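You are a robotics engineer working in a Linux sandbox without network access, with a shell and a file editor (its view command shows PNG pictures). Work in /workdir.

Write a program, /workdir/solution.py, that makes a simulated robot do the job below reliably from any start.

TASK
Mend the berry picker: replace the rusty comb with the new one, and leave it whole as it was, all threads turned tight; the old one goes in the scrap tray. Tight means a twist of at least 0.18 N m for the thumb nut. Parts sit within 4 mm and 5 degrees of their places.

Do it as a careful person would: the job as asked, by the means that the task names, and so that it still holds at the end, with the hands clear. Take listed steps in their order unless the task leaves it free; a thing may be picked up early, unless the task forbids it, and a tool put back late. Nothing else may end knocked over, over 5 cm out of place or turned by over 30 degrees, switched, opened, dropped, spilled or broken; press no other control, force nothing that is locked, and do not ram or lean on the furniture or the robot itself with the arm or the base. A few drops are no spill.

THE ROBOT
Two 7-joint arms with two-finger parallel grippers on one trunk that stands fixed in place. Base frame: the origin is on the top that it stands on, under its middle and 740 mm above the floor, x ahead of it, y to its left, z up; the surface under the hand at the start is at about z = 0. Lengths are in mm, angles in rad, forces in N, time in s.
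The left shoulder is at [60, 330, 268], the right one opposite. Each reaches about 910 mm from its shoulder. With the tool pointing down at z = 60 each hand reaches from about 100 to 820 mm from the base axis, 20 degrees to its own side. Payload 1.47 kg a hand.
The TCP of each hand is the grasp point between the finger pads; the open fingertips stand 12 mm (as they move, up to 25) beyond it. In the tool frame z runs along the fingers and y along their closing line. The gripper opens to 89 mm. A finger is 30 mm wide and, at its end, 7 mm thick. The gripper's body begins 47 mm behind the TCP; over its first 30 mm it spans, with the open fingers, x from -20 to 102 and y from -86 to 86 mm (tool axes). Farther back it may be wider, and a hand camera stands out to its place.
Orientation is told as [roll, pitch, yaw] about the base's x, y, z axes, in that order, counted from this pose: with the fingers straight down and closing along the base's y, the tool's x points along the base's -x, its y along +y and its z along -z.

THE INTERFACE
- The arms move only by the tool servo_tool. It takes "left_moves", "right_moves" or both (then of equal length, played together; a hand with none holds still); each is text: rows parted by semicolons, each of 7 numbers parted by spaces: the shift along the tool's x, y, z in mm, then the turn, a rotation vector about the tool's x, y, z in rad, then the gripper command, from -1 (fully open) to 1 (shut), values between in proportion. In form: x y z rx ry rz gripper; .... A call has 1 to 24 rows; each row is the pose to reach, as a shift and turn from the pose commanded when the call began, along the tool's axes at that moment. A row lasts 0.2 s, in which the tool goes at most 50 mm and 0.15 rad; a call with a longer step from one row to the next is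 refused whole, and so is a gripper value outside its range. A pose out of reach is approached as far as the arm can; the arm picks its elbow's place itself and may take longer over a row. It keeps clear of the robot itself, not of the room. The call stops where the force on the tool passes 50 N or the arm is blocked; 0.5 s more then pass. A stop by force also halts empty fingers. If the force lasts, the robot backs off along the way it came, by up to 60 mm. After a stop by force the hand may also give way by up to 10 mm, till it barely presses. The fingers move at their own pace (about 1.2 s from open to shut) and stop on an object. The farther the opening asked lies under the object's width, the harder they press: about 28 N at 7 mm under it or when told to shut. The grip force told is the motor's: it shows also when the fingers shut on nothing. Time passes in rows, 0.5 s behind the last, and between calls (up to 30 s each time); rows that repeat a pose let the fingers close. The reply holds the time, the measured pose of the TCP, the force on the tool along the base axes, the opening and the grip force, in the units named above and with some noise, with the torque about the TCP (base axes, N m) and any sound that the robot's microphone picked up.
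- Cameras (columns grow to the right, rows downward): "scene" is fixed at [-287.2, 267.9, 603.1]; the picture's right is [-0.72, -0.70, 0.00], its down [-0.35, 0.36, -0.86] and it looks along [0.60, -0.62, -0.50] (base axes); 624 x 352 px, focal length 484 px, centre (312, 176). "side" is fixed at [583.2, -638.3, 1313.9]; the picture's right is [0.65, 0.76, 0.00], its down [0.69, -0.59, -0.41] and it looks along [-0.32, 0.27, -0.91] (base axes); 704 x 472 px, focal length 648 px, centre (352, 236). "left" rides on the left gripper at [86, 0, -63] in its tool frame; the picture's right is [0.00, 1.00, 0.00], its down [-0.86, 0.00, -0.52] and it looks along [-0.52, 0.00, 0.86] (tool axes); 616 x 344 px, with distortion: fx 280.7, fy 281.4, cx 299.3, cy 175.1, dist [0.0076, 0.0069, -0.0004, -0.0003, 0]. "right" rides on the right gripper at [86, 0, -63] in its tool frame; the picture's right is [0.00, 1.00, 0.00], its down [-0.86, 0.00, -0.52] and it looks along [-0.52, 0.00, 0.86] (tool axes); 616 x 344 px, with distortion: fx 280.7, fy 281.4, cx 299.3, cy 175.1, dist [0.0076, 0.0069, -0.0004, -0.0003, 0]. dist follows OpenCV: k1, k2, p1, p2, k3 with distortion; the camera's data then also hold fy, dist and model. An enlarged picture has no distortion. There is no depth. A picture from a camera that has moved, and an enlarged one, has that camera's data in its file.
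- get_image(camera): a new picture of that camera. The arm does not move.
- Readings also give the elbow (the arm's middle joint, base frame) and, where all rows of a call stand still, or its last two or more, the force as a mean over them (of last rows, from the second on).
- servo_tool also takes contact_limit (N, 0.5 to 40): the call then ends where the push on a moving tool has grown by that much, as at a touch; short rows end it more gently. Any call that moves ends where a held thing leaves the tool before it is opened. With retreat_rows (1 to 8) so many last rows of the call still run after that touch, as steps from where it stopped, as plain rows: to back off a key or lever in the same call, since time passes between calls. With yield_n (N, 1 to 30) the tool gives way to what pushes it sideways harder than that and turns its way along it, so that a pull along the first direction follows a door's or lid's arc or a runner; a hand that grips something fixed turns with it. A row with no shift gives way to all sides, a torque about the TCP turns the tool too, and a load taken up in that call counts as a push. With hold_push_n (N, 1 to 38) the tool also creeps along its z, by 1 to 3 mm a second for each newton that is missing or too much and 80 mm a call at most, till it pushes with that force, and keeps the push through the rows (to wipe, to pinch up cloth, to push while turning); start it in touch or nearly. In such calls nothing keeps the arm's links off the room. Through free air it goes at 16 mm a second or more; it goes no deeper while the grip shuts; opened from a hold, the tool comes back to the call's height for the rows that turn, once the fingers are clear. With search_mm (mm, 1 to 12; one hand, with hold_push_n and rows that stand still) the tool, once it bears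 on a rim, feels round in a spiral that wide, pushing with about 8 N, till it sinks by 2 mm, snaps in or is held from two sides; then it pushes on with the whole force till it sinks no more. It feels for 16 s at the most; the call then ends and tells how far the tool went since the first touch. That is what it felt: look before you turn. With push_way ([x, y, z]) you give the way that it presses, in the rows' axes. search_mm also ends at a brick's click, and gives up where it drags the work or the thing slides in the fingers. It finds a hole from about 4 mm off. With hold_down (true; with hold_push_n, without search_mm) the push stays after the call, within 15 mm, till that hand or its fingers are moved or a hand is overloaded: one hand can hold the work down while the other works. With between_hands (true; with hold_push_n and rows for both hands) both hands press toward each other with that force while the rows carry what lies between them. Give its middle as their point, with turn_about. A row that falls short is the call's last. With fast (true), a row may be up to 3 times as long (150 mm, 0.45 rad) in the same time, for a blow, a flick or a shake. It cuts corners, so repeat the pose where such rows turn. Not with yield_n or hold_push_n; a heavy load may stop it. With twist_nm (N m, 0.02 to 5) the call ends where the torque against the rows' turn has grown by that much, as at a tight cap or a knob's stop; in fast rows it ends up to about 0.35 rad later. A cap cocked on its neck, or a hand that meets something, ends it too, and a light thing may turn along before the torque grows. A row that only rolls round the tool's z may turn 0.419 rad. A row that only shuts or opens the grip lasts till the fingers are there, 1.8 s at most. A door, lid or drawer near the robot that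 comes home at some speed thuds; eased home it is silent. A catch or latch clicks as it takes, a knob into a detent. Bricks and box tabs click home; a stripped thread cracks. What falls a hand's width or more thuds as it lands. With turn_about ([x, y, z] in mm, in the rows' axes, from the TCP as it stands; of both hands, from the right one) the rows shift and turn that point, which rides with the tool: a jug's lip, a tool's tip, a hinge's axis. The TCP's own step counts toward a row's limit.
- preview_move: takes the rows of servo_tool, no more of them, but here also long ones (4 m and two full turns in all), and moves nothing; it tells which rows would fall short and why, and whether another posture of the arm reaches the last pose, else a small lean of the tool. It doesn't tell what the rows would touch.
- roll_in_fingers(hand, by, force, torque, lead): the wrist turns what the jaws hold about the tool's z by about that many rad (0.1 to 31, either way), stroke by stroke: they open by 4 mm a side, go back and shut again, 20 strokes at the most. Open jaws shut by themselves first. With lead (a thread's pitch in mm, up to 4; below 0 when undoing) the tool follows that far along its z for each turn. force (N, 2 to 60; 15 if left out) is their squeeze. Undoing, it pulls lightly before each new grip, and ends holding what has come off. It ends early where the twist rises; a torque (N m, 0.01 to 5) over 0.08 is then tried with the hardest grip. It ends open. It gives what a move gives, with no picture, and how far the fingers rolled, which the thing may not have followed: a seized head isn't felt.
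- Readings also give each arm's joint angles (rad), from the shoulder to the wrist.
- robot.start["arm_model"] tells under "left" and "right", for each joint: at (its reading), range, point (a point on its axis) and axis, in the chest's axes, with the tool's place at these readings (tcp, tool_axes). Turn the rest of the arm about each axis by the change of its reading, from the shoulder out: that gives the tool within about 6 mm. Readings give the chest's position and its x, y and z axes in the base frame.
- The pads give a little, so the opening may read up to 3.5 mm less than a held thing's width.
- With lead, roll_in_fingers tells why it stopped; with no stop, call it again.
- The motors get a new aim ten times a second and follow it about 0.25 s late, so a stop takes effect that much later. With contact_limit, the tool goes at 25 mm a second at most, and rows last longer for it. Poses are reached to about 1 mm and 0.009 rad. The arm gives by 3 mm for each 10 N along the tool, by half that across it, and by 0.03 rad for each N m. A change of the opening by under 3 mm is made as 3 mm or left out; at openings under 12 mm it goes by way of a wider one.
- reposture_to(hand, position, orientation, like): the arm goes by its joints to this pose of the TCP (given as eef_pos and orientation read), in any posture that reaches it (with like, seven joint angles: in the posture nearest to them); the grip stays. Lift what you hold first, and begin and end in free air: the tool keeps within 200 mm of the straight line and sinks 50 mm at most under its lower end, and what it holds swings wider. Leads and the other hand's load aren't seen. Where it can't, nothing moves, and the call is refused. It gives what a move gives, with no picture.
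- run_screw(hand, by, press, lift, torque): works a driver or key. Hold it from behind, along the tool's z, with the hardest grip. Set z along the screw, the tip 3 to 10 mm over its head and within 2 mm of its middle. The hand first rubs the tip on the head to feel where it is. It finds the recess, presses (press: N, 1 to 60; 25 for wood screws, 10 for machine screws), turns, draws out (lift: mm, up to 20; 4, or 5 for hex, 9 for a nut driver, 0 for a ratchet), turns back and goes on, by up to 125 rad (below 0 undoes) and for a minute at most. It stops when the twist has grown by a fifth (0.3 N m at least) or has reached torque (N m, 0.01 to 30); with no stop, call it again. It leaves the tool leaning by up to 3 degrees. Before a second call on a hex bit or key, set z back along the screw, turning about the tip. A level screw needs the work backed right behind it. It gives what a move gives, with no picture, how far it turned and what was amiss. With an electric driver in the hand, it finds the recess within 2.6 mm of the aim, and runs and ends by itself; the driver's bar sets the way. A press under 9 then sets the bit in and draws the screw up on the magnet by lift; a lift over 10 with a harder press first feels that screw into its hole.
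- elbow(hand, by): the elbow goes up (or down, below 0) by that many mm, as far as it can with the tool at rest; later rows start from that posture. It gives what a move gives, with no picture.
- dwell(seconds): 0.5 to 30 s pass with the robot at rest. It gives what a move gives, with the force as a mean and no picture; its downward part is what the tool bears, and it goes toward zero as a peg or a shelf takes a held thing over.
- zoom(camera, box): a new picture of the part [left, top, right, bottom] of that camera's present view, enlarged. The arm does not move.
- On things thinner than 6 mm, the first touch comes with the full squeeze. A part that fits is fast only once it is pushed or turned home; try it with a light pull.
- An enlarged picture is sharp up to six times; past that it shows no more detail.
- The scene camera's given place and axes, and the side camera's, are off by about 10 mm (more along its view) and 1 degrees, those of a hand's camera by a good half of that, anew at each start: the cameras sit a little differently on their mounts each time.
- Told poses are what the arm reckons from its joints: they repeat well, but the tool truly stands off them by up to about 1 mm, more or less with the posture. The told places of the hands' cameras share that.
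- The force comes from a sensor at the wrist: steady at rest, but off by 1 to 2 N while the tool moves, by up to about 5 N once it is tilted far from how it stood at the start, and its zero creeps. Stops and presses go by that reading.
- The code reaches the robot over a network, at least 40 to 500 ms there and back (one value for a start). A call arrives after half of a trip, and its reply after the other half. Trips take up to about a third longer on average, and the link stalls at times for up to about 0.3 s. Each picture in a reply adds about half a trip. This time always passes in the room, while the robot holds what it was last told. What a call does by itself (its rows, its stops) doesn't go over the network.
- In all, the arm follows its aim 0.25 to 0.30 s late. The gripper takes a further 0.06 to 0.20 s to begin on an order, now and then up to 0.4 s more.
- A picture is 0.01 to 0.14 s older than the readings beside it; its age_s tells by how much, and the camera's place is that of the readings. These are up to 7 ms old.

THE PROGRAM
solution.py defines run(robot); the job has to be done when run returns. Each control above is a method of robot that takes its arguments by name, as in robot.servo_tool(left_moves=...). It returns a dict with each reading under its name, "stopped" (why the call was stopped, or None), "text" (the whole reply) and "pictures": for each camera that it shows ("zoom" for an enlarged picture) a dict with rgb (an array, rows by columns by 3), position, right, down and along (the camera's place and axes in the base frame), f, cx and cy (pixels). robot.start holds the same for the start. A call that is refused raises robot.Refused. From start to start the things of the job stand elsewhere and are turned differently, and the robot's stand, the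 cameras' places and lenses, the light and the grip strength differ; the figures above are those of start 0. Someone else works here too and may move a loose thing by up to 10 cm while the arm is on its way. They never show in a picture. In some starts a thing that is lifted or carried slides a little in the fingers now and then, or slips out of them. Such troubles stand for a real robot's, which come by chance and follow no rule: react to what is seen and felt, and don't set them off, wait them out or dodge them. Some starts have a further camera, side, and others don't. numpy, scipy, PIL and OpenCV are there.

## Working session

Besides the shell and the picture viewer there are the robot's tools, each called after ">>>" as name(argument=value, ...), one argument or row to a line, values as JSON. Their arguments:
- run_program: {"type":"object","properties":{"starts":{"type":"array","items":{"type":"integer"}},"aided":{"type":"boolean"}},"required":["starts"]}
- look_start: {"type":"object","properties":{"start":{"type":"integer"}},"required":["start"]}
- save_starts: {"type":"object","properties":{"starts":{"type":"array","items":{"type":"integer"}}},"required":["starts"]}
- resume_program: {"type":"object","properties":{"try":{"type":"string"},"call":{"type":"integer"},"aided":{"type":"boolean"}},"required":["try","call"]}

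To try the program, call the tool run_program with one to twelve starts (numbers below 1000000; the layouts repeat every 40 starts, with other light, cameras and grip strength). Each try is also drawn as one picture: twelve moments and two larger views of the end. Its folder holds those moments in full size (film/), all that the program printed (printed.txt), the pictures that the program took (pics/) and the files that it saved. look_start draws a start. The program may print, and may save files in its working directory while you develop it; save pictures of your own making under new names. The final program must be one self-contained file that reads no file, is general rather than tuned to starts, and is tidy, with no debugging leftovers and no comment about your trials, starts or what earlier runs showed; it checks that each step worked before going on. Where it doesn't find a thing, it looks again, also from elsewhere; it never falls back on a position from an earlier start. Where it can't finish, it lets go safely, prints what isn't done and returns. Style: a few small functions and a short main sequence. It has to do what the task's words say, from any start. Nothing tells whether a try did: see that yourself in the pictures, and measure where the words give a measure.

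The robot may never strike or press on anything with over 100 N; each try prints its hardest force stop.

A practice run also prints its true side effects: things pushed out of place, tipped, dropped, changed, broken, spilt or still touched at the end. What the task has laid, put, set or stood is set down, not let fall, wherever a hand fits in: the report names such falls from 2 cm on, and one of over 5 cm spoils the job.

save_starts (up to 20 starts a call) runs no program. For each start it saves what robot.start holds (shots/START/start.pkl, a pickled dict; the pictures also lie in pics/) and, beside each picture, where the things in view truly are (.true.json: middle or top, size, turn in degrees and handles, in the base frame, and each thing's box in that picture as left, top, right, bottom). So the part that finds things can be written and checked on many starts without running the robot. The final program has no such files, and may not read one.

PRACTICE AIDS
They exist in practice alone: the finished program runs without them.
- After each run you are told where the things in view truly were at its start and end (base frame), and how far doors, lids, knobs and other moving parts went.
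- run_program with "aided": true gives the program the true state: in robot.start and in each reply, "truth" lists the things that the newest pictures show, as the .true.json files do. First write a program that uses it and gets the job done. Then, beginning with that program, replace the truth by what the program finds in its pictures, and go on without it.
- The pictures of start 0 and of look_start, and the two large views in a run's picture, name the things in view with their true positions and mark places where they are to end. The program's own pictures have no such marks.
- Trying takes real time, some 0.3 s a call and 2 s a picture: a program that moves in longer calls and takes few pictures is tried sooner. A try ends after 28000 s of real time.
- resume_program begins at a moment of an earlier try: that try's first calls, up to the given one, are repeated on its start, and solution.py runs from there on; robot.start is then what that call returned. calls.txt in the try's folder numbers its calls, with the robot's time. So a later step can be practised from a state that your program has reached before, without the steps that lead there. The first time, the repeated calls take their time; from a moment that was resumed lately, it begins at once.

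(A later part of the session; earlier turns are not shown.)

```bash
cd /workdir && ls runs/037_start204 | head -30; ls runs/037_start204/pics | head -80; sed -n 1,90p runs/037_start204/log.txt | cut -c1-260
```

```text
calls.txt
film
film.png
log.txt
pics
printed.txt
solution.py
z0005.pkl
z0006.pkl
z0009.pkl
z0010.pkl
z0014.pkl
z0015.pkl
z0018.pkl
z0019.pkl
z0022.pkl
z0023.pkl
z0026.pkl
z0027.pkl
z0042.pkl
z0043.pkl
z0048.pkl
z0053.pkl
z0058.pkl
z0062.pkl
z0072.pkl
z0076.pkl
z0090.pkl
z0106.pkl
z0114.pkl
1001_zoom.json
1001_zoom.png
1020_left.json
1020_left.png
1025_zoom.json
1025_zoom.png
1030_left.json
1030_left.png
1047_left.json
1047_left.png
1051_left.json
1051_left.png
1055_left.json
1055_left.png
1073_left.json
1073_left.png
1077_left.json
1077_left.png
1082_left.json
1082_left.png
1093_right.json
1093_right.png
1096_zoom.json
1096_zoom.png
1097_zoom.json
1097_zoom.png
1102_zoom.json
1102_zoom.png
1107_right.json
1107_right.png
1113_zoom.json
1113_zoom.png
1120_zoom.json
1120_zoom.png
1127_zoom.json
1127_zoom.png
1132_right.json
1132_right.png
1137_right.json
1137_right.png
1142_zoom.json
1142_zoom.png
1147_right.json
1147_right.png
1165_zoom.json
1165_zoom.png
1171_zoom.json
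1171_zoom.png
1176_right.json
1176_right.png
1181_zoom.json
1181_zoom.png
1199_right.json
1199_right.png
1205_zoom.json
1205_zoom.png
1211_zoom.json
1211_zoom.png
1230_right.json
1230_right.png
1234_right.json
1234_right.png
1239_zoom.json
1239_zoom.png
1245_zoom.json
1245_zoom.png
1250_right.json
1250_right.png
1255_zoom.json
1255_zoom.png
1261_zoom.json
1261_zoom.png
1266_right.json
1266_right.png
1284_zoom.json
1284_zoom.png
1301_right.json
1301_right.png
1307_zoom.json
1307_zoom.png
   1  478.1      TRUE new comb (228.0, 88.0, 7.0) -99.0 0
   1  478.1      TRUE picker hood (266.0, 249.0, 51.0) 90.0 0
   1  478.1      TRUE picker handle (264.0, 249.0, 106.0) 90.0 0
   1  478.1      TRUE thumb nut (320.0, 26.0, 9.0) 37.0 180
   1  478.1      TRUE thumb nut (430.0, -420.0, 9.0) -96.0 0
   1  478.1      TRUE rusty comb (352.0, 248.0, 19.0) 90.0 0
   1  478.1      TRUE picker sole (265.0, 249.0, 49.0) 90.0 0
   1  478.1      TRUE picker leaflet (512.0, 125.0, 133.0) -90.0 0
   1  478.1      TRUE scrap tray (188.0, -129.0, 11.0) -75.0 0
   7  487.2      TRUE berry punnet (620.0, 550.0, 35.0) -90.0 0
  27  508.0   holes studs 0.55 [[0.57, 0.28], [0.53, 0.28]] [[-0.25, 3.25], [-0.62, 4.88]] 90.38
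  27  508.0   holes studs 0.53 [[0.54, 0.27], [0.52, 0.26]] [[0.25, 2.62], [-0.12, 4.88]] 89.75
  27  508.0   holes studs 0.48 [[0.44, 0.27], [0.54, 0.25]] [[-3.75, -1.38], [-3.5, 0.88]] 89.75
  27  508.0   holes studs 0.45 [[0.38, 0.34], [0.49, 0.29]] None None
  27  508.0   holes studs 0.45 [[0.41, 0.29], [0.46, 0.25]] None None
  27  508.0   holes studs 0.50 [[0.51, 0.25], [0.51, 0.25]] [[-0.75, -2.88], [-0.62, -0.25]] 89.38
  27  508.0   holes studs 0.45 [[0.48, 0.28], [0.45, 0.3]] None None
  27  508.0   holes studs 0.45 [[0.43, 0.26], [0.4, 0.26]] None None
  27  508.0   holes studs 0.45 [[0.39, 0.26], [0.42, 0.25]] None None
  27  508.0   holes studs 0.45 [[0.38, 0.31], [0.4, 0.25]] None None
  27  508.0   holes studs 0.45 [[0.31, 0.29], [0.37, 0.26]] None None
  27  508.0   holes studs 0.45 [[0.37, 0.29], [0.42, 0.41]] None None
  27  508.0   holes studs 0.58 [[0.61, 0.27], [0.55, 0.28]] [[-2.0, 5.25], [-2.25, 3.12]] 94.13
  27  508.0   holes studs 0.57 [[0.6, 0.27], [0.57, 0.25]] [[-1.75, 5.38], [-2.0, 2.38]] 95.0
  27  508.0   holes studs 0.54 [[0.49, 0.27], [0.6, 0.32]] [[-3.88, 0.12], [-3.62, -1.88]] 94.0
  27  508.0   holes studs 0.48 [[0.42, 0.28], [0.55, 0.3]] [[-3.62, -1.38], [-3.5, -2.75]] 93.38
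  27  508.0   holes studs 0.51 [[0.49, 0.28], [0.54, 0.25]] [[2.88, -1.0], [2.88, -3.0]] 94.0
  27  508.0   holes studs 0.59 [[0.61, 0.24], [0.6, 0.28]] [[0.88, -0.12], [0.88, -3.12]] 95.0
  27  508.0   holes studs 0.45 [[0.4, 0.29], [0.36, 0.35]] None None
  27  508.0   holes studs 0.45 [[0.4, 0.28], [0.38, 0.29]] None None
  27  508.0   holes studs 0.45 [[0.36, 0.26], [0.4, 0.24]] None None
  27  508.0   holes studs 0.45 [[0.39, 0.29], [0.35, 0.25]] None None
  27  508.0   holes studs 0.45 [[0.33, 0.28], [0.32, 0.27]] None None
  27  508.0   holes studs 0.45 [[0.39, 0.32], [0.46, 0.32]] None None
  27  508.0   holes studs 0.49 [[0.58, 0.26], [0.52, 0.28]] [[-3.75, 7.12], [-4.0, 1.5]] 97.63
  27  508.0   holes studs 0.45 [[0.53, 0.26], [0.51, 0.25]] None None
  27  508.0   holes studs 0.47 [[0.51, 0.26], [0.57, 0.25]] [[-3.88, 1.62], [-3.75, -4.5]] 98.13
  27  508.0   holes studs 0.45 [[0.45, 0.25], [0.54, 0.3]] [[-3.75, -2.25], [-3.62, -6.75]] 96.5
  27  508.0   holes studs 0.47 [[0.51, 0.28], [0.55, 0.24]] [[7.0, 0.62], [7.0, -4.88]] 97.5
  27  508.0   holes studs 0.46 [[0.57, 0.3], [0.57, 0.28]] [[2.38, 2.62], [2.5, -5.88]] 100.5
  27  508.0   holes studs 0.45 [[0.39, 0.29], [0.35, 0.33]] None None
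  27  508.0   holes studs 0.45 [[0.37, 0.32], [0.37, 0.29]] None None
  27  508.0   holes studs 0.45 [[0.33, 0.26], [0.4, 0.26]] None None
  27  508.0   holes studs 0.45 [[0.38, 0.28], [0.33, 0.27]] None None
  27  508.0   holes studs 0.45 [[0.35, 0.26], [0.34, 0.3]] None None
  27  508.0   holes studs 0.45 [[0.38, 0.35], [0.51, 0.32]] None None
  27  508.0   holes studs 0.45 [[0.49, 0.24], [0.43, 0.26]] None None
  27  508.0   holes studs 0.45 [[0.48, 0.24], [0.47, 0.25]] None None
  27  508.0   holes studs 0.45 [[0.48, 0.25], [0.48, 0.28]] None None
  27  508.0   holes studs 0.45 [[0.46, 0.24], [0.49, 0.29]] None None
  27  508.0   holes studs 0.45 [[0.46, 0.29], [0.51, 0.25]] None None
  27  508.0   holes studs 0.45 [[0.47, 0.24], [0.46, 0.22]] None None
  27  508.0   holes studs 0.58 [[0.61, 0.27], [0.55, 0.28]] [[-2.0, 5.25], [-2.25, 3.12]] 94.13
  27  508.0   holes studs 0.57 [[0.6, 0.27], [0.57, 0.25]] [[-1.75, 5.38], [-2.0, 2.38]] 95.0
  27  508.0   holes studs 0.54 [[0.49, 0.27], [0.6, 0.32]] [[-3.88, 0.12], [-3.62, -1.88]] 94.0
  27  508.0   holes studs 0.48 [[0.42, 0.28], [0.55, 0.3]] [[-3.62, -1.38], [-3.5, -2.75]] 93.38
  27  508.0   holes studs 0.51 [[0.49, 0.28], [0.54, 0.25]] [[2.88, -1.0], [2.88, -3.0]] 94.0
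  27  508.0   holes studs 0.59 [[0.61, 0.24], [0.6, 0.28]] [[0.88, -0.12], [0.88, -3.12]] 95.0
  27  508.0   fix 6 [-1.73 -1.03 -4.94] [-9.1 -7.   4.8] worst [0.37 0.38 0.44] [310.94 296.46  97.13 310.28 204.28  96.86]
  27  508.0   holes studs 0.54 [[0.57, 0.22], [0.51, 0.28]] [[0.5, 0.12], [0.25, 0.0]] 92.32
  27  508.0   holes studs 0.55 [[0.56, 0.22], [0.53, 0.25]] [[0.12, 0.25], [0.0, 0.12]] 92.31
  27  508.0   holes studs 0.52 [[0.47, 0.22], [0.57, 0.17]] [[-0.25, -0.25], [-0.12, -0.38]] 92.31
  27  508.0   holes studs 0.44 [[0.39, 0.2], [0.5, 0.22]] [[0.0, -0.25], [0.12, 0.0]] 91.94
  27  508.0   holes studs 0.46 [[0.43, 0.28], [0.49, 0.18]] [[0.0, -0.12], [0.0, 0.0]] 92.06
  27  508.0   holes studs 0.57 [[0.56, 0.2], [0.58, 0.18]] [[0.0, 0.25], [0.0, 0.25]] 92.19
  27  508.0   fix 6 [-1.71 -1.08 -5.01] [-9.4 -7.7  6. ] worst [0.38 0.4  0.42] [311.05 296.4   97.18 310.27 204.28  96.82]
  27  508.0 cal True [310.66 250.34   3.13]
  43  535.3   holes studs 0.47 [[0.5, 0.29], [0.45, 0.24]] [[0.0, 0.62], [-0.12, 1.38]] 91.25
  44  535.3   way thumb nut 3.77 0
  46  540.0   feel 190.0 True [280.1, 99.8, 189.3] [0.0, 0.009, -2.513] F[0.2, 0.9, 0.6] T[-0.14, 0.05, 0.01] w47.6 g0.1 
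  48  541.1   holes thumb nut 0.45 [[0.16, 0.15]] None None
  53  546.0   lookout thumb nut [(0.98, [321.0, 30.0, 0.0], 0.0), (0.82, [96.0, -267.0, 0.0], 0.0), (0.82, [123.0, 339.0, 0.0], 0.0), (0.76, [135.0, 276.0, 0.0], 0.0)]
  54  546.0   way thumb nut 1.88 0
  56  551.0   feel 190.0 True [320.7, 29.5, 190.4] [0.005, 0.003, 1.88] F[0.3, 0.4, 0.4] T[-0.06, 0.06, 0.01] w48.4 g0.1 
  58  552.1   holes thumb nut 0.78 [[0.78, 0.22]] [[0.0, -2.62]] 0.0
  60  558.5   feel 78.0 True [320.4, 28.1, 77.9] [-0.002, 0.0, 1.883] F[0.3, 0.9, 0.2] T[-0.13, 0.07, 0.0] w48.4 g0.1 
  62  559.6   holes thumb nut 0.77 [[0.77, 0.23]] [[0.38, -0.88]] 0.0
  62  559.6   rise thumb nut 0.0 -3.0
  66  563.9   exact [ 0.08 -0.04  0.  ] [ 0. -0. -0.]
  67  567.0   feel 28.0 True [320.7, 28.4, 27.7] [-0.002, 0.0, 1.882] F[0.7, 0.2, 0.2] T[-0.02, 0.12, 0.0] w43.5 g0.0 
  68  568.6      TRUE thumb nut (320.0, 27.0, 9.0) 37.0 180
  68  568.6   grasp thumb nut [320.7, 28.3, 27.6] [-0.002, 0.0, 1.883] F[0.8, 0.2, 0.4] T[-0.03, 0.15, 0.01] w27.2 g27.5 
  69  570.6      TRUE thumb nut (321.0, 27.0, 171.0) 37.0 179
  72  572.9   holes thumb nut 0.78 [[0.78, 0.24]] [[1.38, -1.62]] 0.0
  72  572.9   in hand thumb nut [[1.97, -0.81, -0.01]] [321.7, 28.2, 189.9] [0.003, -0.005, 1.883] F[0.2, 0.4, -0.1] T[-0.05, 0.04, 0.0] w27.2 g28.2 
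  73  578.2      TRUE thumb nut (310.0, 204.0, 171.0) -161.0 180
  74  579.3      TRUE thumb nut (310.0, 203.0, 171.0) -161.0 180
  76  580.4   holes thumb nut 0.71 [[0.71, 0.28]] [[0.0, 1.0]] 0.0
  76  580.4   in hand thumb nut [[1.0, -0.01, -0.0]] [310.8, 203.0, 189.4] [0.001, -0.004, -1.583] F[0.2, 0.4, 0.0] T[-0.05, 0.04, -0.01] w27.2 g27.8 
  77  581.7      TRUE thumb nut (310.0, 203.0, 116.0) -160.0 180
```

```bash
cd /workdir && sed -n 90,200p runs/037_start204/log.txt | cut -c1-230; ls runs/037_start204/pics | sort -n | head -90 | grep png | tr '\n' ' '
```

```text
  77  581.7      TRUE thumb nut (310.0, 203.0, 116.0) -160.0 180
  78  582.6      TRUE thumb nut (310.0, 204.0, 109.0) -160.0 180
  79  583.7      TRUE thumb nut (310.0, 203.0, 110.0) -160.0 180
  79  583.7   exact [-0.04  0.67  0.42] [-0.   -0.    0.01]
  80  584.6      TRUE thumb nut (310.0, 203.0, 109.0) -161.0 180
  81  585.7      TRUE thumb nut (310.0, 202.0, 109.0) -161.0 180
  81  585.7   exact [-0.04 -0.63 -0.18] [ 0.01  0.   -0.  ]
  83  587.7   exact [ 0.26  0.47 -0.28] [-0. -0. -0.]
  84  590.1      TRUE thumb nut (310.0, 203.0, 101.0) -161.0 180
  84  590.1   feel 119.6 True [310.5, 202.6, 120.0] [0.003, 0.0, -1.581] F[0.6, 0.4, -0.4] T[-0.06, 0.1, 0.01] w27.2 g27.5 
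  85  592.2      TRUE thumb nut (310.0, 203.0, 94.0) -161.0 180
  85  592.2   feel 112.1 True [310.7, 202.9, 112.4] [0.003, 0.0, -1.581] F[0.4, 0.6, 0.2] T[-0.08, 0.08, 0.0] w27.2 g28.2 
  85  592.2   over -5.683764179943864
  86  593.6   feel 127.1 True [310.6, 202.8, 127.5] [0.004, 0.0, -1.583] F[0.6, 0.0, -0.1] T[0.0, 0.1, 0.0] w27.2 g27.7 
  87  594.9      TRUE thumb nut (310.0, 203.0, 172.0) -161.0 180
  90  597.2   holes thumb nut 0.71 [[0.71, 0.28]] [[-0.12, 0.0]] 0.0
  90  597.2   in hand thumb nut [[-0.0, -0.12, 0.0]] [311.0, 203.1, 190.3] [0.0, -0.004, -1.583] F[0.2, 0.1, -0.1] T[-0.01, 0.04, 0.01] w27.2 g28.3 
  91  598.8      TRUE thumb nut (310.0, 203.0, 281.0) -161.0 180
  92  602.5      TRUE thumb nut (333.0, -101.0, 362.0) 109.0 163
  93  603.6      TRUE thumb nut (333.0, -100.0, 361.0) 109.0 163
  96  606.8      TRUE thumb nut (333.0, -300.0, 361.0) 109.0 163
  97  607.9      TRUE thumb nut (333.0, -300.0, 360.0) 109.0 163
 100  611.2      TRUE thumb nut (333.0, -500.0, 361.0) 109.0 163
 101  612.3      TRUE thumb nut (333.0, -499.0, 361.0) 109.0 163
 102  612.3   lane [ 357. -177.] 66.61080993352356
 103  617.4      TRUE thumb nut (357.0, -181.0, 175.0) -158.0 179
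 103  617.4      TRUE berry punnet (620.0, -350.0, 35.0) -90.0 0
 106  619.7   holes thumb nut 0.70 [[0.7, 0.25]] [[0.12, -6.62]] 0.0
 106  619.7   in hand thumb nut [[-6.62, 0.14, -0.01]] [357.8, -179.5, 190.2] [0.0, 0.002, -1.573] F[0.2, 0.9, -0.1] T[-0.13, 0.05, 0.0] w26.7 g28.2 
 107  625.4      TRUE thumb nut (358.0, -181.0, 81.0) -158.0 179
 108  629.0      TRUE thumb nut (358.0, -181.0, 23.0) -158.0 179
 108  629.0   feel 38.0 True [358.9, -179.1, 38.5] [0.0, 0.002, -1.573] F[0.1, 0.6, 0.1] T[-0.08, 0.04, 0.01] w26.7 g27.8 
 109  632.5      TRUE thumb nut (358.0, -181.0, 10.0) -158.0 179
 109  632.5   feel 22.0 True [358.7, -179.2, 25.2] [0.0, 0.002, -1.573] F[-1.4, -0.3, 5.8] T[-0.13, 0.15, 0.0] w26.7 g27.8 
 110  634.1      TRUE thumb nut (358.0, -181.0, 9.0) -157.0 180
 112  636.8   feel 190.0 True [357.2, -177.0, 190.5] [0.0, 0.002, -1.573] F[0.7, 0.5, 0.3] T[-0.07, 0.12, 0.0] w37.2 g0.0 
 114  638.0   holes thumb nut 0.75 [[0.75, 0.21]] [[1.62, -2.88]] 0.0
 116  644.3   feel 78.0 True [359.0, -179.8, 77.6] [0.005, -0.005, -1.564] F[0.5, 0.8, 0.3] T[-0.11, 0.09, 0.0] w36.8 g0.0 
 118  645.4   holes thumb nut 0.77 [[0.77, 0.21]] [[-0.5, 1.12]] 0.0
 118  645.4   rise thumb nut 0.0 -3.5
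 121  650.3   exact [-0.08 -0.45  0.51] [-0.  0.  0.]
 123  652.3   exact [ 0.32  0.15 -0.49] [-0.  0.  0.]
 124  656.9   feel 27.0 True [357.9, -196.2, 27.6] [-0.004, 1.045, -1.574] F[0.9, -0.8, 0.6] T[-0.04, 0.07, 0.12] w48.0 g0.1 
 125  658.6      TRUE thumb nut (358.0, -181.0, 9.0) -158.0 180
 126  658.6    joints [0.375, 0.34, -0.518, 2.627, 1.384, 1.243, -2.934] [200.0, -303.0, 529.1]
 127  658.6   tip [358.0, -196.2, 27.7] [-0.004, 1.045, -1.574] F[0.9, -0.8, 0.6] T[-0.02, 0.07, 0.12] w26.7 g27.4 
 128  660.0      TRUE thumb nut (358.0, -181.0, 38.0) -158.0 180
 129  663.1      TRUE thumb nut (357.0, -176.0, 43.0) 180.0 90
 130  664.2      TRUE thumb nut (357.0, -177.0, 43.0) 180.0 90
 130  664.2   exact [-0.08  0.11  0.75] [ 0.01  0.   -0.  ]
 131  669.2      TRUE thumb nut (357.0, -176.0, 15.0) 180.0 90
 131  669.2   stop right [358.2, -156.4, 29.1] [-0.001, -0.518, -1.574] F[0.8, 0.8, 0.4] T[-0.1, 0.18, -0.06] w26.7 g28.0 stopped in row 21 (right hand): the force on the tool changed by as much as was asked; the commanded pose no
 132  670.3   feel 27.2 False [358.2, -156.4, 29.1] [-0.001, -0.518, -1.574] F[0.7, 1.1, 0.3] T[-0.14, 0.16, -0.06] w26.7 g28.3 
 133  671.8      TRUE thumb nut (357.0, -176.0, 13.0) 180.0 90
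 134  671.8    joints [0.6, 0.248, 0.129, 2.389, -0.511, 0.942, -0.44] [157.1, -254.9, 539.1]
 134  671.8   tip [358.2, -156.4, 29.1] [-0.001, -0.518, -1.574] F[1.2, 1.0, -0.4] T[-0.12, 0.21, -0.08] w48.0 g0.1 
 137  677.0   exact [ 0.32 -0.25 -0.19] [ 0. -0.  0.]
 138  681.7   feel 27.0 True [358.3, -196.4, 26.8] [0.002, 1.049, -1.57] F[0.4, -0.8, 0.2] T[0.03, 0.04, 0.07] w48.0 g0.0 
 139  683.3      TRUE thumb nut (358.0, -176.0, 13.0) 180.0 90
 140  683.3    joints [0.325, 0.337, -0.471, 2.625, 1.377, 1.232, -2.937] [201.0, -308.0, 529.1]
 141  683.3   tip [358.4, -196.4, 26.9] [0.004, 1.049, -1.567] F[0.9, -0.5, 0.6] T[-0.01, 0.05, 0.08] w26.7 g27.7 
 142  684.8      TRUE thumb nut (354.0, -128.0, 17.0) -168.0 116
 143  685.3      TRUE thumb nut (355.0, -111.0, 9.0) -149.0 180
 143  685.3   stop right [358.1, -196.6, 56.9] [0.004, 1.049, -1.567] F[0.8, -0.2, 0.3] T[-0.03, 0.07, 0.1] w0.0 g18.1 stopped in row 1 (right hand): the held thing left the tool; the commanded pose is now the measured one
 144  686.4   TROUBLE the right hand did not get to [ 358. -157.   57.] [358.2, -196.6, 56.8] [0.004, 1.049, -1.567] F[0.6, -0.3, 0.3] T[-0.01, 0.04, 0.08] w0.0 g23.4 
 146  688.3    joints [0.335, 0.201, -0.496, 2.663, 1.304, 1.204, -2.84] [166.0, -318.8, 546.0]
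 151  696.9   on studs thumb nut [(0.94, [43.86, -238.34, -3.13]), (0.83, [100.86, 67.66, -3.13]), (0.79, [-154.14, 73.66, -3.13]), (0.79, [100.86, -34.34, -3.13])]
 155  701.4   holes studs 0.51 [[0.49, 0.27], [0.53, 0.27]] [[-0.62, -0.38], [-0.38, -0.88]] 92.5
 156  701.4   way thumb nut 0.0 0
 158  707.7   feel 190.0 True [358.8, -181.5, 191.4] [0.0, 0.007, -3.14] F[0.4, 0.7, 0.3] T[-0.09, 0.06, -0.01] w48.4 g0.0 
 160  708.8   holes thumb nut 0.45 [[0.16, 0.16]] None None
 165  713.1   lookout thumb nut [(0.98, [357.0, -111.0, 0.0], 0.0), (0.84, [288.0, 132.0, 0.0], 0.0), (0.83, [438.0, 165.0, 0.0], 0.0), (0.82, [201.0, -549.0, 0.0], 0.0)]
 166  713.1   way thumb nut 2.51 0
 168  717.6   feel 190.0 True [357.0, -111.3, 189.5] [0.0, 0.002, 2.511] F[0.1, 0.1, 0.0] T[0.0, 0.02, 0.0] w48.4 g0.3 
 170  718.7   holes thumb nut 0.78 [[0.78, 0.2]] [[-1.0, 1.5]] 0.0
 172  725.1   feel 78.0 True [356.1, -109.7, 78.8] [0.0, 0.0, 2.51] F[0.3, 0.9, 0.1] T[-0.11, 0.04, 0.01] w48.4 g0.0 
 174  726.2   holes thumb nut 0.80 [[0.8, 0.24]] [[0.62, 0.12]] 0.0
 174  726.2   rise thumb nut 0.0 -1.5
 178  730.5   exact [-0.43 -0.12  0.  ] [0.   0.   0.01]
 179  733.6   feel 28.0 True [356.6, -109.3, 28.3] [0.0, 0.0, 2.52] F[0.7, 0.6, 0.1] T[-0.07, 0.11, 0.0] w42.4 g0.1 
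 180  735.2      TRUE thumb nut (355.0, -110.0, 9.0) -148.0 180
 180  735.2   grasp thumb nut [356.5, -109.4, 27.9] [0.0, 0.0, 2.52] F[0.9, 0.4, -0.1] T[-0.03, 0.13, 0.0] w26.7 g27.8 
 181  737.1      TRUE thumb nut (355.0, -109.0, 171.0) -148.0 180
 184  739.4   holes thumb nut 0.81 [[0.81, 0.25]] [[0.38, 1.0]] 0.0
 184  739.4   in hand thumb nut [[-0.28, -1.03, 0.0]] [356.4, -109.4, 189.7] [0.0, 0.0, 2.52] F[0.8, 1.0, -0.1] T[-0.12, 0.13, 0.0] w26.7 g27.9 
 185  744.5      TRUE thumb nut (312.0, 203.0, 168.0) -23.0 180
 186  745.6      TRUE thumb nut (312.0, 203.0, 169.0) -23.0 180
 188  746.7   holes thumb nut 0.69 [[0.69, 0.27]] [[0.38, 0.88]] 0.0
 188  746.7   in hand thumb nut [[0.88, 0.37, 0.0]] [311.9, 205.4, 189.0] [0.004, 0.0, -1.581] F[0.7, 0.5, 0.0] T[-0.06, 0.1, 0.0] w26.7 g27.8 
 189  748.0      TRUE thumb nut (310.0, 202.0, 115.0) -23.0 180
 190  748.9      TRUE thumb nut (310.0, 201.0, 108.0) -23.0 180
 191  750.0      TRUE thumb nut (310.0, 202.0, 109.0) -23.0 180
 191  750.0   exact [-0.36 -0.21  0.7 ] [-0.  0. -0.]
 192  752.0      TRUE thumb nut (310.0, 202.0, 105.0) -23.0 180
 192  752.0   stop right [310.0, 204.7, 124.6] [-0.002, -0.003, -1.581] F[0.6, 1.7, -0.7] T[0.02, 0.1, 0.0] w26.7 g27.2 stopped in row 7 (right hand): the force on the tool changed by as much as was asked; the commanded pose now l
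 193  753.2   feel 119.5 False [310.2, 204.6, 125.1] [-0.002, -0.003, -1.581] F[0.7, 1.2, -0.1] T[0.02, 0.14, 0.0] w26.7 g28.3 
 194  771.6      TRUE picker hood (266.0, 250.0, 51.0) 91.0 0
 194  771.6      TRUE picker handle (265.0, 250.0, 106.0) 91.0 0
 194  771.6      TRUE thumb nut (312.0, 205.0, 93.0) -22.0 179
 194  771.6      TRUE rusty comb (352.0, 250.0, 19.0) 91.0 1
 194  771.6      TRUE picker sole (265.0, 250.0, 49.0) 91.0 0
 194  771.6   stop right [312.3, 206.9, 112.7] [-0.009, 0.002, -1.569] F[-3.3, 1.2, 6.8] T[-0.09, 0.06, -0.01] w26.7 g27.9 the right tool went since the first touch: [2.1, 2.4, 0.1]
 195  772.7      TRUE rusty comb (353.0, 250.0, 19.0) 91.0 1
 195  772.7   search [312.4, 206.8, 112.7] [-0.009, 0.002, -1.569] F[-3.1, 1.3, 6.8] T[-0.13, 0.1, 0.0] w26.7 g28.2 
 196  773.9      TRUE picker handle (265.0, 250.0, 106.0) 91.0 1
 197  774.7      TRUE picker hood (266.0, 250.0, 52.0) 91.0 1
 197  774.7      TRUE picker handle (266.0, 250.0, 107.0) 91.0 1
 197  774.7      TRUE thumb nut (313.0, 205.0, 93.0) -22.0 179
 197  774.7      TRUE picker sole (266.0, 250.0, 49.0) 91.0 1
 197  774.7   feel 112.0 True [312.8, 206.8, 112.8] [-0.011, 0.002, -1.569] F[-4.1, -0.1, 8.7] T[-0.15, 0.18, -0.02] w26.7 g27.9 
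 197  774.7   over -5.201604286979659
264_right.png 269_zoom.png 270_zoom.png 273_zoom.png 274_zoom.png 279_zoom.png 280_zoom.png 283_zoom.png 284_zoom.png 287_zoom.png 288_zoom.png 291_zoom.png 292_zoom.png 296_right.png 301_right.png 305_right.png 308_zoom.png 309_zoom.png 314_zoom.png 319_right.png 325_zoom.png 329_zoom.png 339_zoom.png 343_zoom.png 358_zoom.png 362_right.png 366_right.png 370_right.png 375_zoom.png 383_zoom.png 388_zoom.png 396_right.png 397_side.png 404_right.png 411_right.png 412_side.png 417_right.png 422_right.png 425_zoom.png 426_zoom.png 431_zoom.png 436_right.png 442_zoom.png 446_zoom.png 456_zoom.png 
```

```bash
cd /workdir && cat dev/mont.py; P=runs/037_start204/pics; python3 - <<'E'
from PIL import Image
P='/workdir/runs/037_start204/pics/'
ims=[Image.open(P+n).convert('RGB') for n in ('396_right.png','404_right.png','411_right.png','417_right.png')]
w,h=ims[0].size
m=Image.new('RGB',(2*w,2*h))
for i,im in enumerate(ims): m.paste(im,((i%2)*w,(i//2)*h))
m.save('/workdir/dev/m.png')
E
```

```text
import sys,cv2,numpy as np
out,cols,size=sys.argv[1],int(sys.argv[2]),int(sys.argv[3]); T=[]
for f in sys.argv[4:]:
    im=cv2.imread(f); h,w=im.shape[:2]; s=size/max(h,w); im=cv2.resize(im,None,fx=s,fy=s,interpolation=cv2.INTER_AREA)
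    t=np.zeros((size,size,3),np.uint8); t[:im.shape[0],:im.shape[1]]=im[:size,:size]
    cv2.putText(t,f.split('/')[-1][:-4],(3,12),0,.45,(0,255,255),1); T.append(t)
while len(T)%cols: T.append(0*T[0])
cv2.imwrite(out,np.vstack([np.hstack(T[i:i+cols]) for i in range(0,len(T),cols)]))
```

View /workdir/dev/m.png

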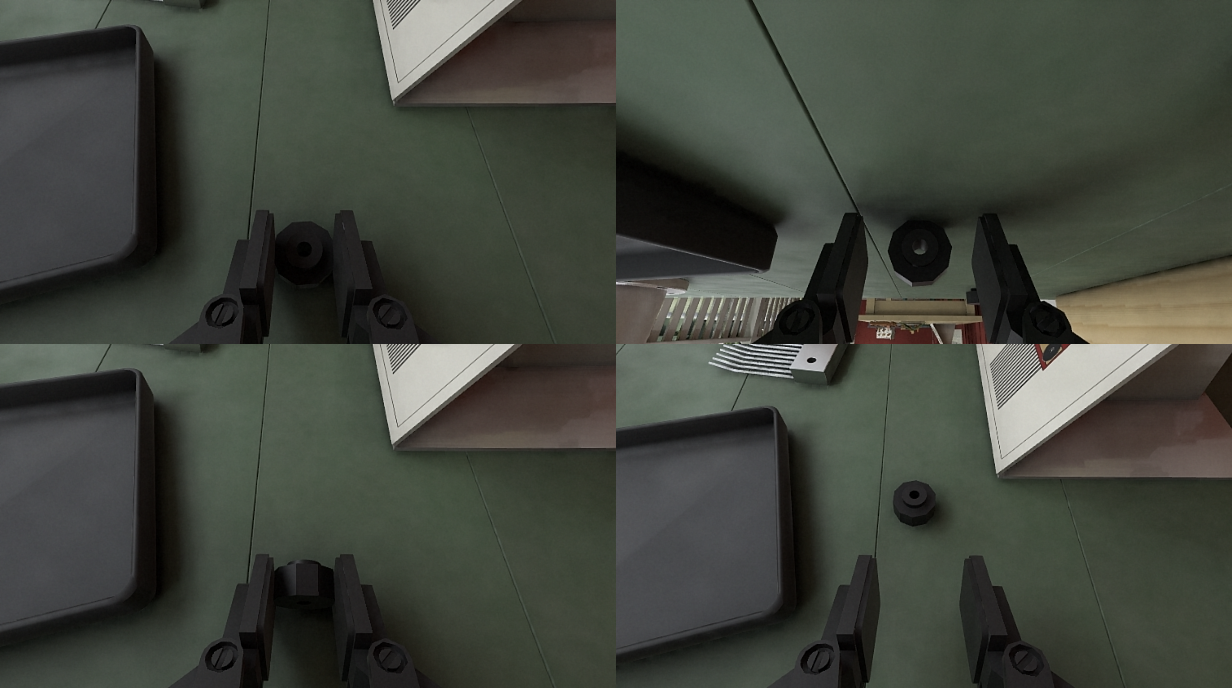

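```bash
cd /workdir && sed -n 200,262p runs/037_start204/log.txt | cut -c1-230; grep -l "slipped\|left the tool" runs/0[23]*/log.txt | while read f; do echo $f $(grep -c "TROUBLE" $f) $(grep "TROUBLE" $f | cut -c1-70 | head -4 | tr -s ' ' | tr '\n' ';'); done
```

```text
 197  774.7   over -5.201604286979659
 198  776.2      TRUE picker handle (265.0, 249.0, 106.0) 90.0 0
 198  776.2      TRUE thumb nut (312.0, 203.0, 102.0) -22.0 179
 198  776.2      TRUE rusty comb (353.0, 249.0, 19.0) 90.0 1
 198  776.2      TRUE picker sole (266.0, 249.0, 49.0) 90.0 0
 198  776.2   feel 127.0 True [312.9, 205.7, 122.0] [-0.012, -0.002, -1.569] F[-2.4, 1.3, -0.9] T[-0.07, 0.12, 0.0] w26.7 g27.6 
 199  777.4      TRUE thumb nut (313.0, 203.0, 166.0) -23.0 179
 199  777.4      TRUE rusty comb (353.0, 249.0, 19.0) 90.0 0
 200  778.6      TRUE thumb nut (314.0, 203.0, 166.0) -23.0 180
 202  779.7   holes thumb nut 0.69 [[0.69, 0.23]] [[-0.12, 0.12]] 0.0
 202  779.7   in hand thumb nut [[0.12, -0.13, 0.0]] [314.2, 205.4, 186.3] [-0.007, 0.0, -1.571] F[0.7, 0.3, -0.2] T[-0.03, 0.11, 0.0] w26.7 g28.2 
 203  780.8      TRUE thumb nut (314.0, 204.0, 171.0) -23.0 180
 204  782.2      TRUE thumb nut (314.0, 204.0, 280.0) -23.0 179
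 205  785.9      TRUE thumb nut (327.0, -101.0, 183.0) -112.0 163
 206  787.0      TRUE thumb nut (288.0, -102.0, 9.0) -68.0 0
 206  787.0      SOUND ['heard: thud']
 208  787.7   stop right [326.2, -99.3, 381.3] [0.002, 0.309, -3.138] F[0.8, 0.3, 0.3] T[-0.06, 0.16, -0.02] w0.0 g22.5 stopped in row 1 (right hand): the held thing left the tool; the commanded pose is now the measured one
 216  796.4   lane [ 357. -228.] 63.63961030678928
 220  803.6   holes thumb nut 0.42 [[0.25, 0.24]] None None
 220  803.6   TROUBLE the thumb nut has slipped out [357.5, -227.9, 190.4] [-0.002, 0.002, -1.565] F[0.4, 0.2, 0.5] T[-0.02, 0.06, 0.0] w0.0 g22.8 
 226  812.4   on studs thumb nut [(0.81, [104.23, -33.72, -3.13]), (0.79, [-153.77, 74.28, -3.13]), (0.79, [101.23, 65.28, -3.13]), (0.78, [-204.77, 86.28, -3.13])]
 230  817.0   holes studs 0.47 [[0.49, 0.33], [0.45, 0.25]] [[1.25, 0.75], [1.62, 1.5]] 91.25
 231  817.0   way thumb nut 0.63 0
 233  823.1   feel 190.0 True [358.4, -226.8, 188.3] [-0.003, 0.0, -2.505] F[0.9, 0.7, 0.7] T[-0.11, 0.12, -0.01] w48.4 g0.2 
 235  824.2   holes thumb nut 0.45 [[0.19, 0.19]] None None
 240  829.2   lookout thumb nut [(0.81, [288.0, 138.0, 0.0], 0.0), (0.78, [204.0, -579.0, 0.0], 0.0), (0.78, [96.0, -543.0, 0.0], 0.0), (0.77, [456.0, 6.0, 0.0], 0.0)]
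 241  829.2   way thumb nut 2.51 0
 243  834.5   feel 190.0 True [289.3, 138.6, 190.4] [0.003, 0.0, 2.513] F[0.9, 0.5, 0.4] T[-0.06, 0.13, 0.01] w48.4 g0.0 
 245  835.7   holes thumb nut 0.45 [[0.33, 0.32]] None None
 246  836.8   lookout thumb nut [(0.96, [426.0, -390.0, 0.0], 50.0), (0.95, [423.0, -378.0, 0.0], 75.0), (0.93, [423.0, -363.0, 0.0], 100.0), (0.82, [294.0, 111.0, 0.0], 25.0)]
 247  836.8   way thumb nut 4.71 0
 250  845.4   feel 190.0 True [427.6, -389.4, 190.9] [0.002, 0.0, -1.573] F[0.7, 0.6, 0.0] T[-0.08, 0.11, 0.01] w48.4 g0.1 
 252  846.5   holes thumb nut 0.45 [[0.24, 0.24]] None None
 254  847.6   way thumb nut 4.71 0
 257  850.9   feel 213.0 True [422.7, -377.4, 212.9] [0.002, 0.0, -1.573] F[0.6, 0.7, -0.1] T[-0.1, 0.1, 0.01] w48.4 g0.0 
 259  852.1   holes thumb nut 0.45 [[0.2, 0.2]] None None
 261  853.1   way thumb nut 4.71 0
 264  856.0   feel 238.0 True [423.0, -363.1, 237.4] [0.002, 0.0, -1.573] F[0.4, 0.0, 0.4] T[0.01, 0.08, 0.0] w48.4 g0.0 
 266  857.2   holes thumb nut 0.45 [[0.22, 0.19]] None None
 271  863.9   lookout thumb nut [(0.8, [213.0, -615.0, 0.0], 0.0), (0.79, [210.0, -561.0, 0.0], 0.0), (0.79, [18.0, 54.0, 0.0], 0.0), (0.77, [282.0, 138.0, 0.0], 0.0)]
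 272  863.9   way thumb nut 4.4 0
 274  869.4   feel 190.0 True [211.0, -614.0, 189.2] [-0.004, 0.011, -1.888] F[0.5, 0.7, 0.1] T[-0.09, 0.09, 0.0] w48.4 g0.0 
 276  870.6   holes thumb nut 0.45 [[0.45, 0.24]] None None
 281  877.2   lookout thumb nut [(0.84, [141.0, -591.0, 0.0], 0.0), (0.81, [210.0, -657.0, 0.0], 0.0), (0.76, [63.0, -591.0, 0.0], 0.0), (0.75, [438.0, -84.0, 0.0], 0.0)]
 282  877.2   preview [ 141. -591.   28.] 4.4 4 right hand would fall short: row 4 (row 4: joint 1, 2 at its end (1 is at the shoulder); short by 18.0 mm and 0.0 rad; another posture of the arm reaches the last pose)
 283  877.2   preview [ 141. -591.   28.] 3.77 4 right hand would fall short: row 4 (row 4: joint 1, 2 at its end (1 is at the shoulder); short by 18.0 mm and 0.0 rad; another posture of the arm reaches the last pose)
 284  877.2   preview [ 141. -591.   28.] 1.88 4 right hand would fall short: row 4 (row 4: joint 1, 2 at its end (1 is at the shoulder); short by 18.0 mm and 0.0 rad; another posture of the arm reaches the last pose)
 285  877.2   preview [ 141. -591.   28.] 1.26 5 right hand would fall short: row 5 (row 5: joint 1, 2 at its end (1 is at the shoulder); short by 18.0 mm and 0.0 rad; another posture of the arm reaches the last pose)
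 286  877.2   preview [ 141. -591.   28.] 2.51 4 right hand would fall short: row 4 (row 4: joint 1, 2 at its end (1 is at the shoulder); short by 18.0 mm and 0.0 rad; another posture of the arm reaches the last pose)
 287  877.2   preview [ 141. -591.   28.] 0.63 6 right hand would fall short: row 6 (row 6: joint 1, 2 at its end (1 is at the shoulder); short by 18.0 mm and 0.0 rad; another posture of the arm reaches the last pose)
 288  877.2   preview [ 141. -591.   28.] 3.14 3 right hand would fall short: row 3 (row 3: joint 1, 2 at its end (1 is at the shoulder); short by 18.0 mm and 0.0 rad; another posture of the arm reaches the last pose)
 289  877.2   preview [ 141. -591.   28.] 0.0 7 right hand would fall short: row 6, 7 (row 6: joint 2, 7 at its end (1 is at the shoulder); short by 2.0 mm and 0.07 rad; another posture of the arm reaches the last pose)
 290  877.2   preview [ 141. -591.   28.] 5.65 8 right hand would fall short: row 8 (row 8: joint 1, 2 at its end (1 is at the shoulder); short by 18.0 mm and 0.0 rad; another posture of the arm reaches the last pose)
 291  877.2   preview [ 141. -591.   28.] 4.02 4 right hand would fall short: row 4 (row 4: joint 1, 2 at its end (1 is at the shoulder); short by 18.0 mm and 0.0 rad; another posture of the arm reaches the last pose)
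 292  877.2   preview [ 141. -591.   28.] 4.15 4 right hand would fall short: row 4 (row 4: joint 1, 2 at its end (1 is at the shoulder); short by 18.0 mm and 0.0 rad; another posture of the arm reaches the last pose)
 293  877.2   preview [ 141. -591.   28.] 4.65 5 right hand would fall short: row 5 (row 5: joint 1, 2 at its end (1 is at the shoulder); short by 18.0 mm and 0.0 rad; another posture of the arm reaches the last pose)
 294  877.2   way thumb nut 4.4 0
 296  884.3   feel 190.0 True [210.0, -656.9, 189.8] [0.001, 0.001, -1.888] F[0.7, 0.0, 0.4] T[0.01, 0.11, 0.01] w48.4 g0.0 
 298  885.4   holes thumb nut 0.45 [[0.45, 0.26]] None None
 303  893.0   lookout thumb nut [(0.82, [438.0, 171.0, 0.0], 0.0), (0.81, [291.0, 132.0, 0.0], 0.0), (0.8, [99.0, 279.0, 0.0], 0.0), (0.79, [123.0, 336.0, 0.0], 0.0)]
 304  893.0   preview [438. 171.  28.] 0.63 9 right hand would fall short: row 7, 8 (row 7: joint 7 at its end (1 is at the shoulder); short by 3.0 mm and 0.175 rad; another posture of the arm reaches the last pose)
 305  893.0   way thumb nut 1.26 0
 307  899.7   feel 190.0 True [440.1, 170.1, 190.8] [-0.003, 0.002, 1.255] F[0.9, 0.2, 0.6] T[-0.04, 0.13, 0.01] w48.4 g0.2 
runs/021_start0/log.txt 1 383 744.4 TROUBLE the left hand did not get to [199. -99. 180.] [2;
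runs/022_start42/log.txt 3 188 376.4 TROUBLE the left hand did not get to [291. 182. 190.] [2; 535 1052.6 TROUBLE the hood did not go onto the studs [189.0, 94.9,; 602 1149.8 TROUBLE the hood did not go onto the studs [190.7, 95.9,;
runs/022_start43/log.txt 5 242 612.7 TROUBLE the rusty comb did not come off the studs [220.0; 245 616.1 TROUBLE the right hand did not get to [ 216. -194. 139.; 269 660.1 TROUBLE the rusty comb did not come off the studs [221.0; 272 663.2 TROUBLE the right hand did not get to [ 216. -194. 139.;
runs/022_start45/log.txt 4 242 519.5 TROUBLE the rusty comb did not come off the studs [218.8; 245 522.0 TROUBLE the right hand did not get to [ 414. -166. 139.; 371 709.6 TROUBLE the rusty comb is not to be found within reach [; 507 913.7 TROUBLE the rusty comb is not to be found within reach [;
runs/022_start48/log.txt 1 429 789.9 TROUBLE the handle has slipped out [385.0, -18.1, 179.9];
runs/022_start49/log.txt 6 189 437.4 TROUBLE the right hand did not get to [262. 249. 190.] [; 258 534.5 TROUBLE the rusty comb did not come off the studs [218.4; 261 537.0 TROUBLE the right hand did not get to [ 309. -148. 139.; 291 582.0 TROUBLE the rusty comb did not come off the studs [218.8;
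runs/022_start54/log.txt 5 262 536.6 TROUBLE the right hand did not get to [ 274. -510. 140.; 300 589.5 TROUBLE something is in the way at the rusty comb [348.2; 328 632.6 TROUBLE something is in the way at the rusty comb [348.0; 356 669.3 TROUBLE something is in the way at the rusty comb [349.0;
runs/022_start61/log.txt 3 91 252.1 TROUBLE the thumb nut has slipped out [432.6, -417.7, 56; 112 296.0 TROUBLE the jaws did not shut squarely on the thumb nut ; 160 391.2 TROUBLE the right hand did not get to [219. 296. 232.] [;
runs/029_start50/log.txt 8 338 651.1 TROUBLE the right hand did not get to [265. 248. 153.] [; 403 764.2 TROUBLE the new comb is not to be found within reach [26; 468 885.2 TROUBLE the new comb is not to be found within reach [26; 533 1004.6 TROUBLE the new comb is not to be found within reach [26;
runs/029_start54/log.txt 2 90 213.7 TROUBLE the thumb nut has slipped out [292.7, 175.3, 138; 344 663.4 TROUBLE the left hand did not get to a height of 300 [21;
runs/029_start61/log.txt 8 282 680.6 TROUBLE the rusty comb has slipped out [309.9, 249.6, 15; 330 777.0 TROUBLE the right hand did not get to a height of 300 [3; 348 815.3 TROUBLE the right hand did not get to a height of 300 [3; 366 852.5 TROUBLE the right hand did not get to a height of 300 [3;
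runs/030_start52/log.txt 8 214 463.7 TROUBLE the handle has slipped out [279.5, 248.4, 192.1]; 352 673.7 TROUBLE the right hand did not get to [ 430. -251. 195.; 469 859.0 TROUBLE the handle is not to be found within reach [235.; 577 1036.1 TROUBLE the handle is not to be found within reach [233.;
runs/030_start55/log.txt 11 168 426.5 TROUBLE the handle has slipped out [363.3, 30.2, 101.9] ; 300 622.5 TROUBLE the rusty comb has slipped out [335.0, -496.4, 4; 394 770.7 TROUBLE the left hand did not get to [ 170. -102. 135.]; 464 865.1 TROUBLE the hood did not go onto the studs [189.4, 93.4,;
runs/030_start57/log.txt 8 335 635.6 TROUBLE the new comb has slipped out [207.6, -238.5, 40.; 353 657.6 TROUBLE the studs are not to be seen [167.6, -50.7, 190.; 371 676.0 TROUBLE the studs are not to be seen [167.7, -50.4, 190.; 389 694.3 TROUBLE the studs are not to be seen [167.6, -50.5, 190.;
runs/030_start75/log.txt 8 143 310.4 TROUBLE the thumb nut has slipped out [432.9, -417.2, 12; 148 322.4 TROUBLE the right hand did not get to [331. 295. 300.] [; 152 327.2 TROUBLE the right hand did not get to [331. 295. 300.] [; 156 331.8 TROUBLE the right hand did not get to [331. 295. 300.] [;
runs/033_start102/log.txt 1 209 470.7 TROUBLE the right hand did not get to a height of 192 [2;
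runs/033_start105/log.txt 1 90 222.2 TROUBLE the thumb nut has slipped out [287.3, 183.7, 129;
runs/033_start110/log.txt 5 251 537.3 TROUBLE the right hand did not get to [ 301. -473. 150.; 305 676.0 TROUBLE the scrap tray is not to be found [258.3, 149.4,; 359 813.5 TROUBLE the scrap tray is not to be found [257.2, 150.1,; 413 952.2 TROUBLE the scrap tray is not to be found [257.7, 150.3,;
runs/034_start110/log.txt 5 302 609.4 TROUBLE the left hand did not get to [171. -99. 156.] [1; 398 752.9 TROUBLE the left hand did not get to [ 359. -224. 153.]; 503 912.4 TROUBLE the new comb did not go onto the studs [355.8, -; 697 1145.5 TROUBLE the left hand did not get to [ 169. -145. 190.];
runs/034_start119/log.txt 11 134 401.5 TROUBLE the thumb nut has slipped out [297.0, 173.6, 169; 233 554.8 TROUBLE the hood has slipped out [189.8, 93.9, 178.0] [-; 417 871.2 TROUBLE the left hand did not get to a height of 209 [18; 562 1102.5 TROUBLE the left hand did not get to [ 171. -145. 190.];
runs/034_start81/log.txt 9 210 468.5 TROUBLE the right hand did not get to [ 369. -115. 193.; 270 539.6 TROUBLE something is in the way at the handle [272.9, 22; 298 574.8 TROUBLE something is in the way at the handle [270.9, 23; 419 756.7 TROUBLE the rusty comb has slipped out [152.4, -144.0, 9;
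runs/034_start88/log.txt 2 82 242.3 TROUBLE the left hand did not get to [322. 92. 190.] [3; 303 728.9 TROUBLE the rusty comb has slipped out [121.1, -543.4, 1;
runs/034_start92/log.txt 4 148 336.1 TROUBLE the thumb nut has slipped out [405.0, -360.4, 16; 254 611.1 TROUBLE the right hand did not get to [ 440. -232. 193.; 427 918.0 TROUBLE the new comb has slipped out [311.0, 250.2, 151.; 660 1421.0 TROUBLE the right hand did not get to [311. 204. 134.] [;
runs/034_start95/log.txt 5 162 408.1 TROUBLE the left hand did not get to [371. 24. 191.] [2; 287 614.8 TROUBLE the handle is not to be found within reach [273.; 412 829.2 TROUBLE the handle is not to be found within reach [273.; 532 1035.7 TROUBLE the handle is not to be found within reach [273.;
runs/037_start204/log.txt 6 144 686.4 TROUBLE the right hand did not get to [ 358. -157. 57.; 220 803.6 TROUBLE the thumb nut has slipped out [357.5, -227.9, 19; 540 1064.9 TROUBLE the thumb nut is not within the right hand's rea; 799 1309.3 TROUBLE the thumb nut is not within the left hand's reac;
```

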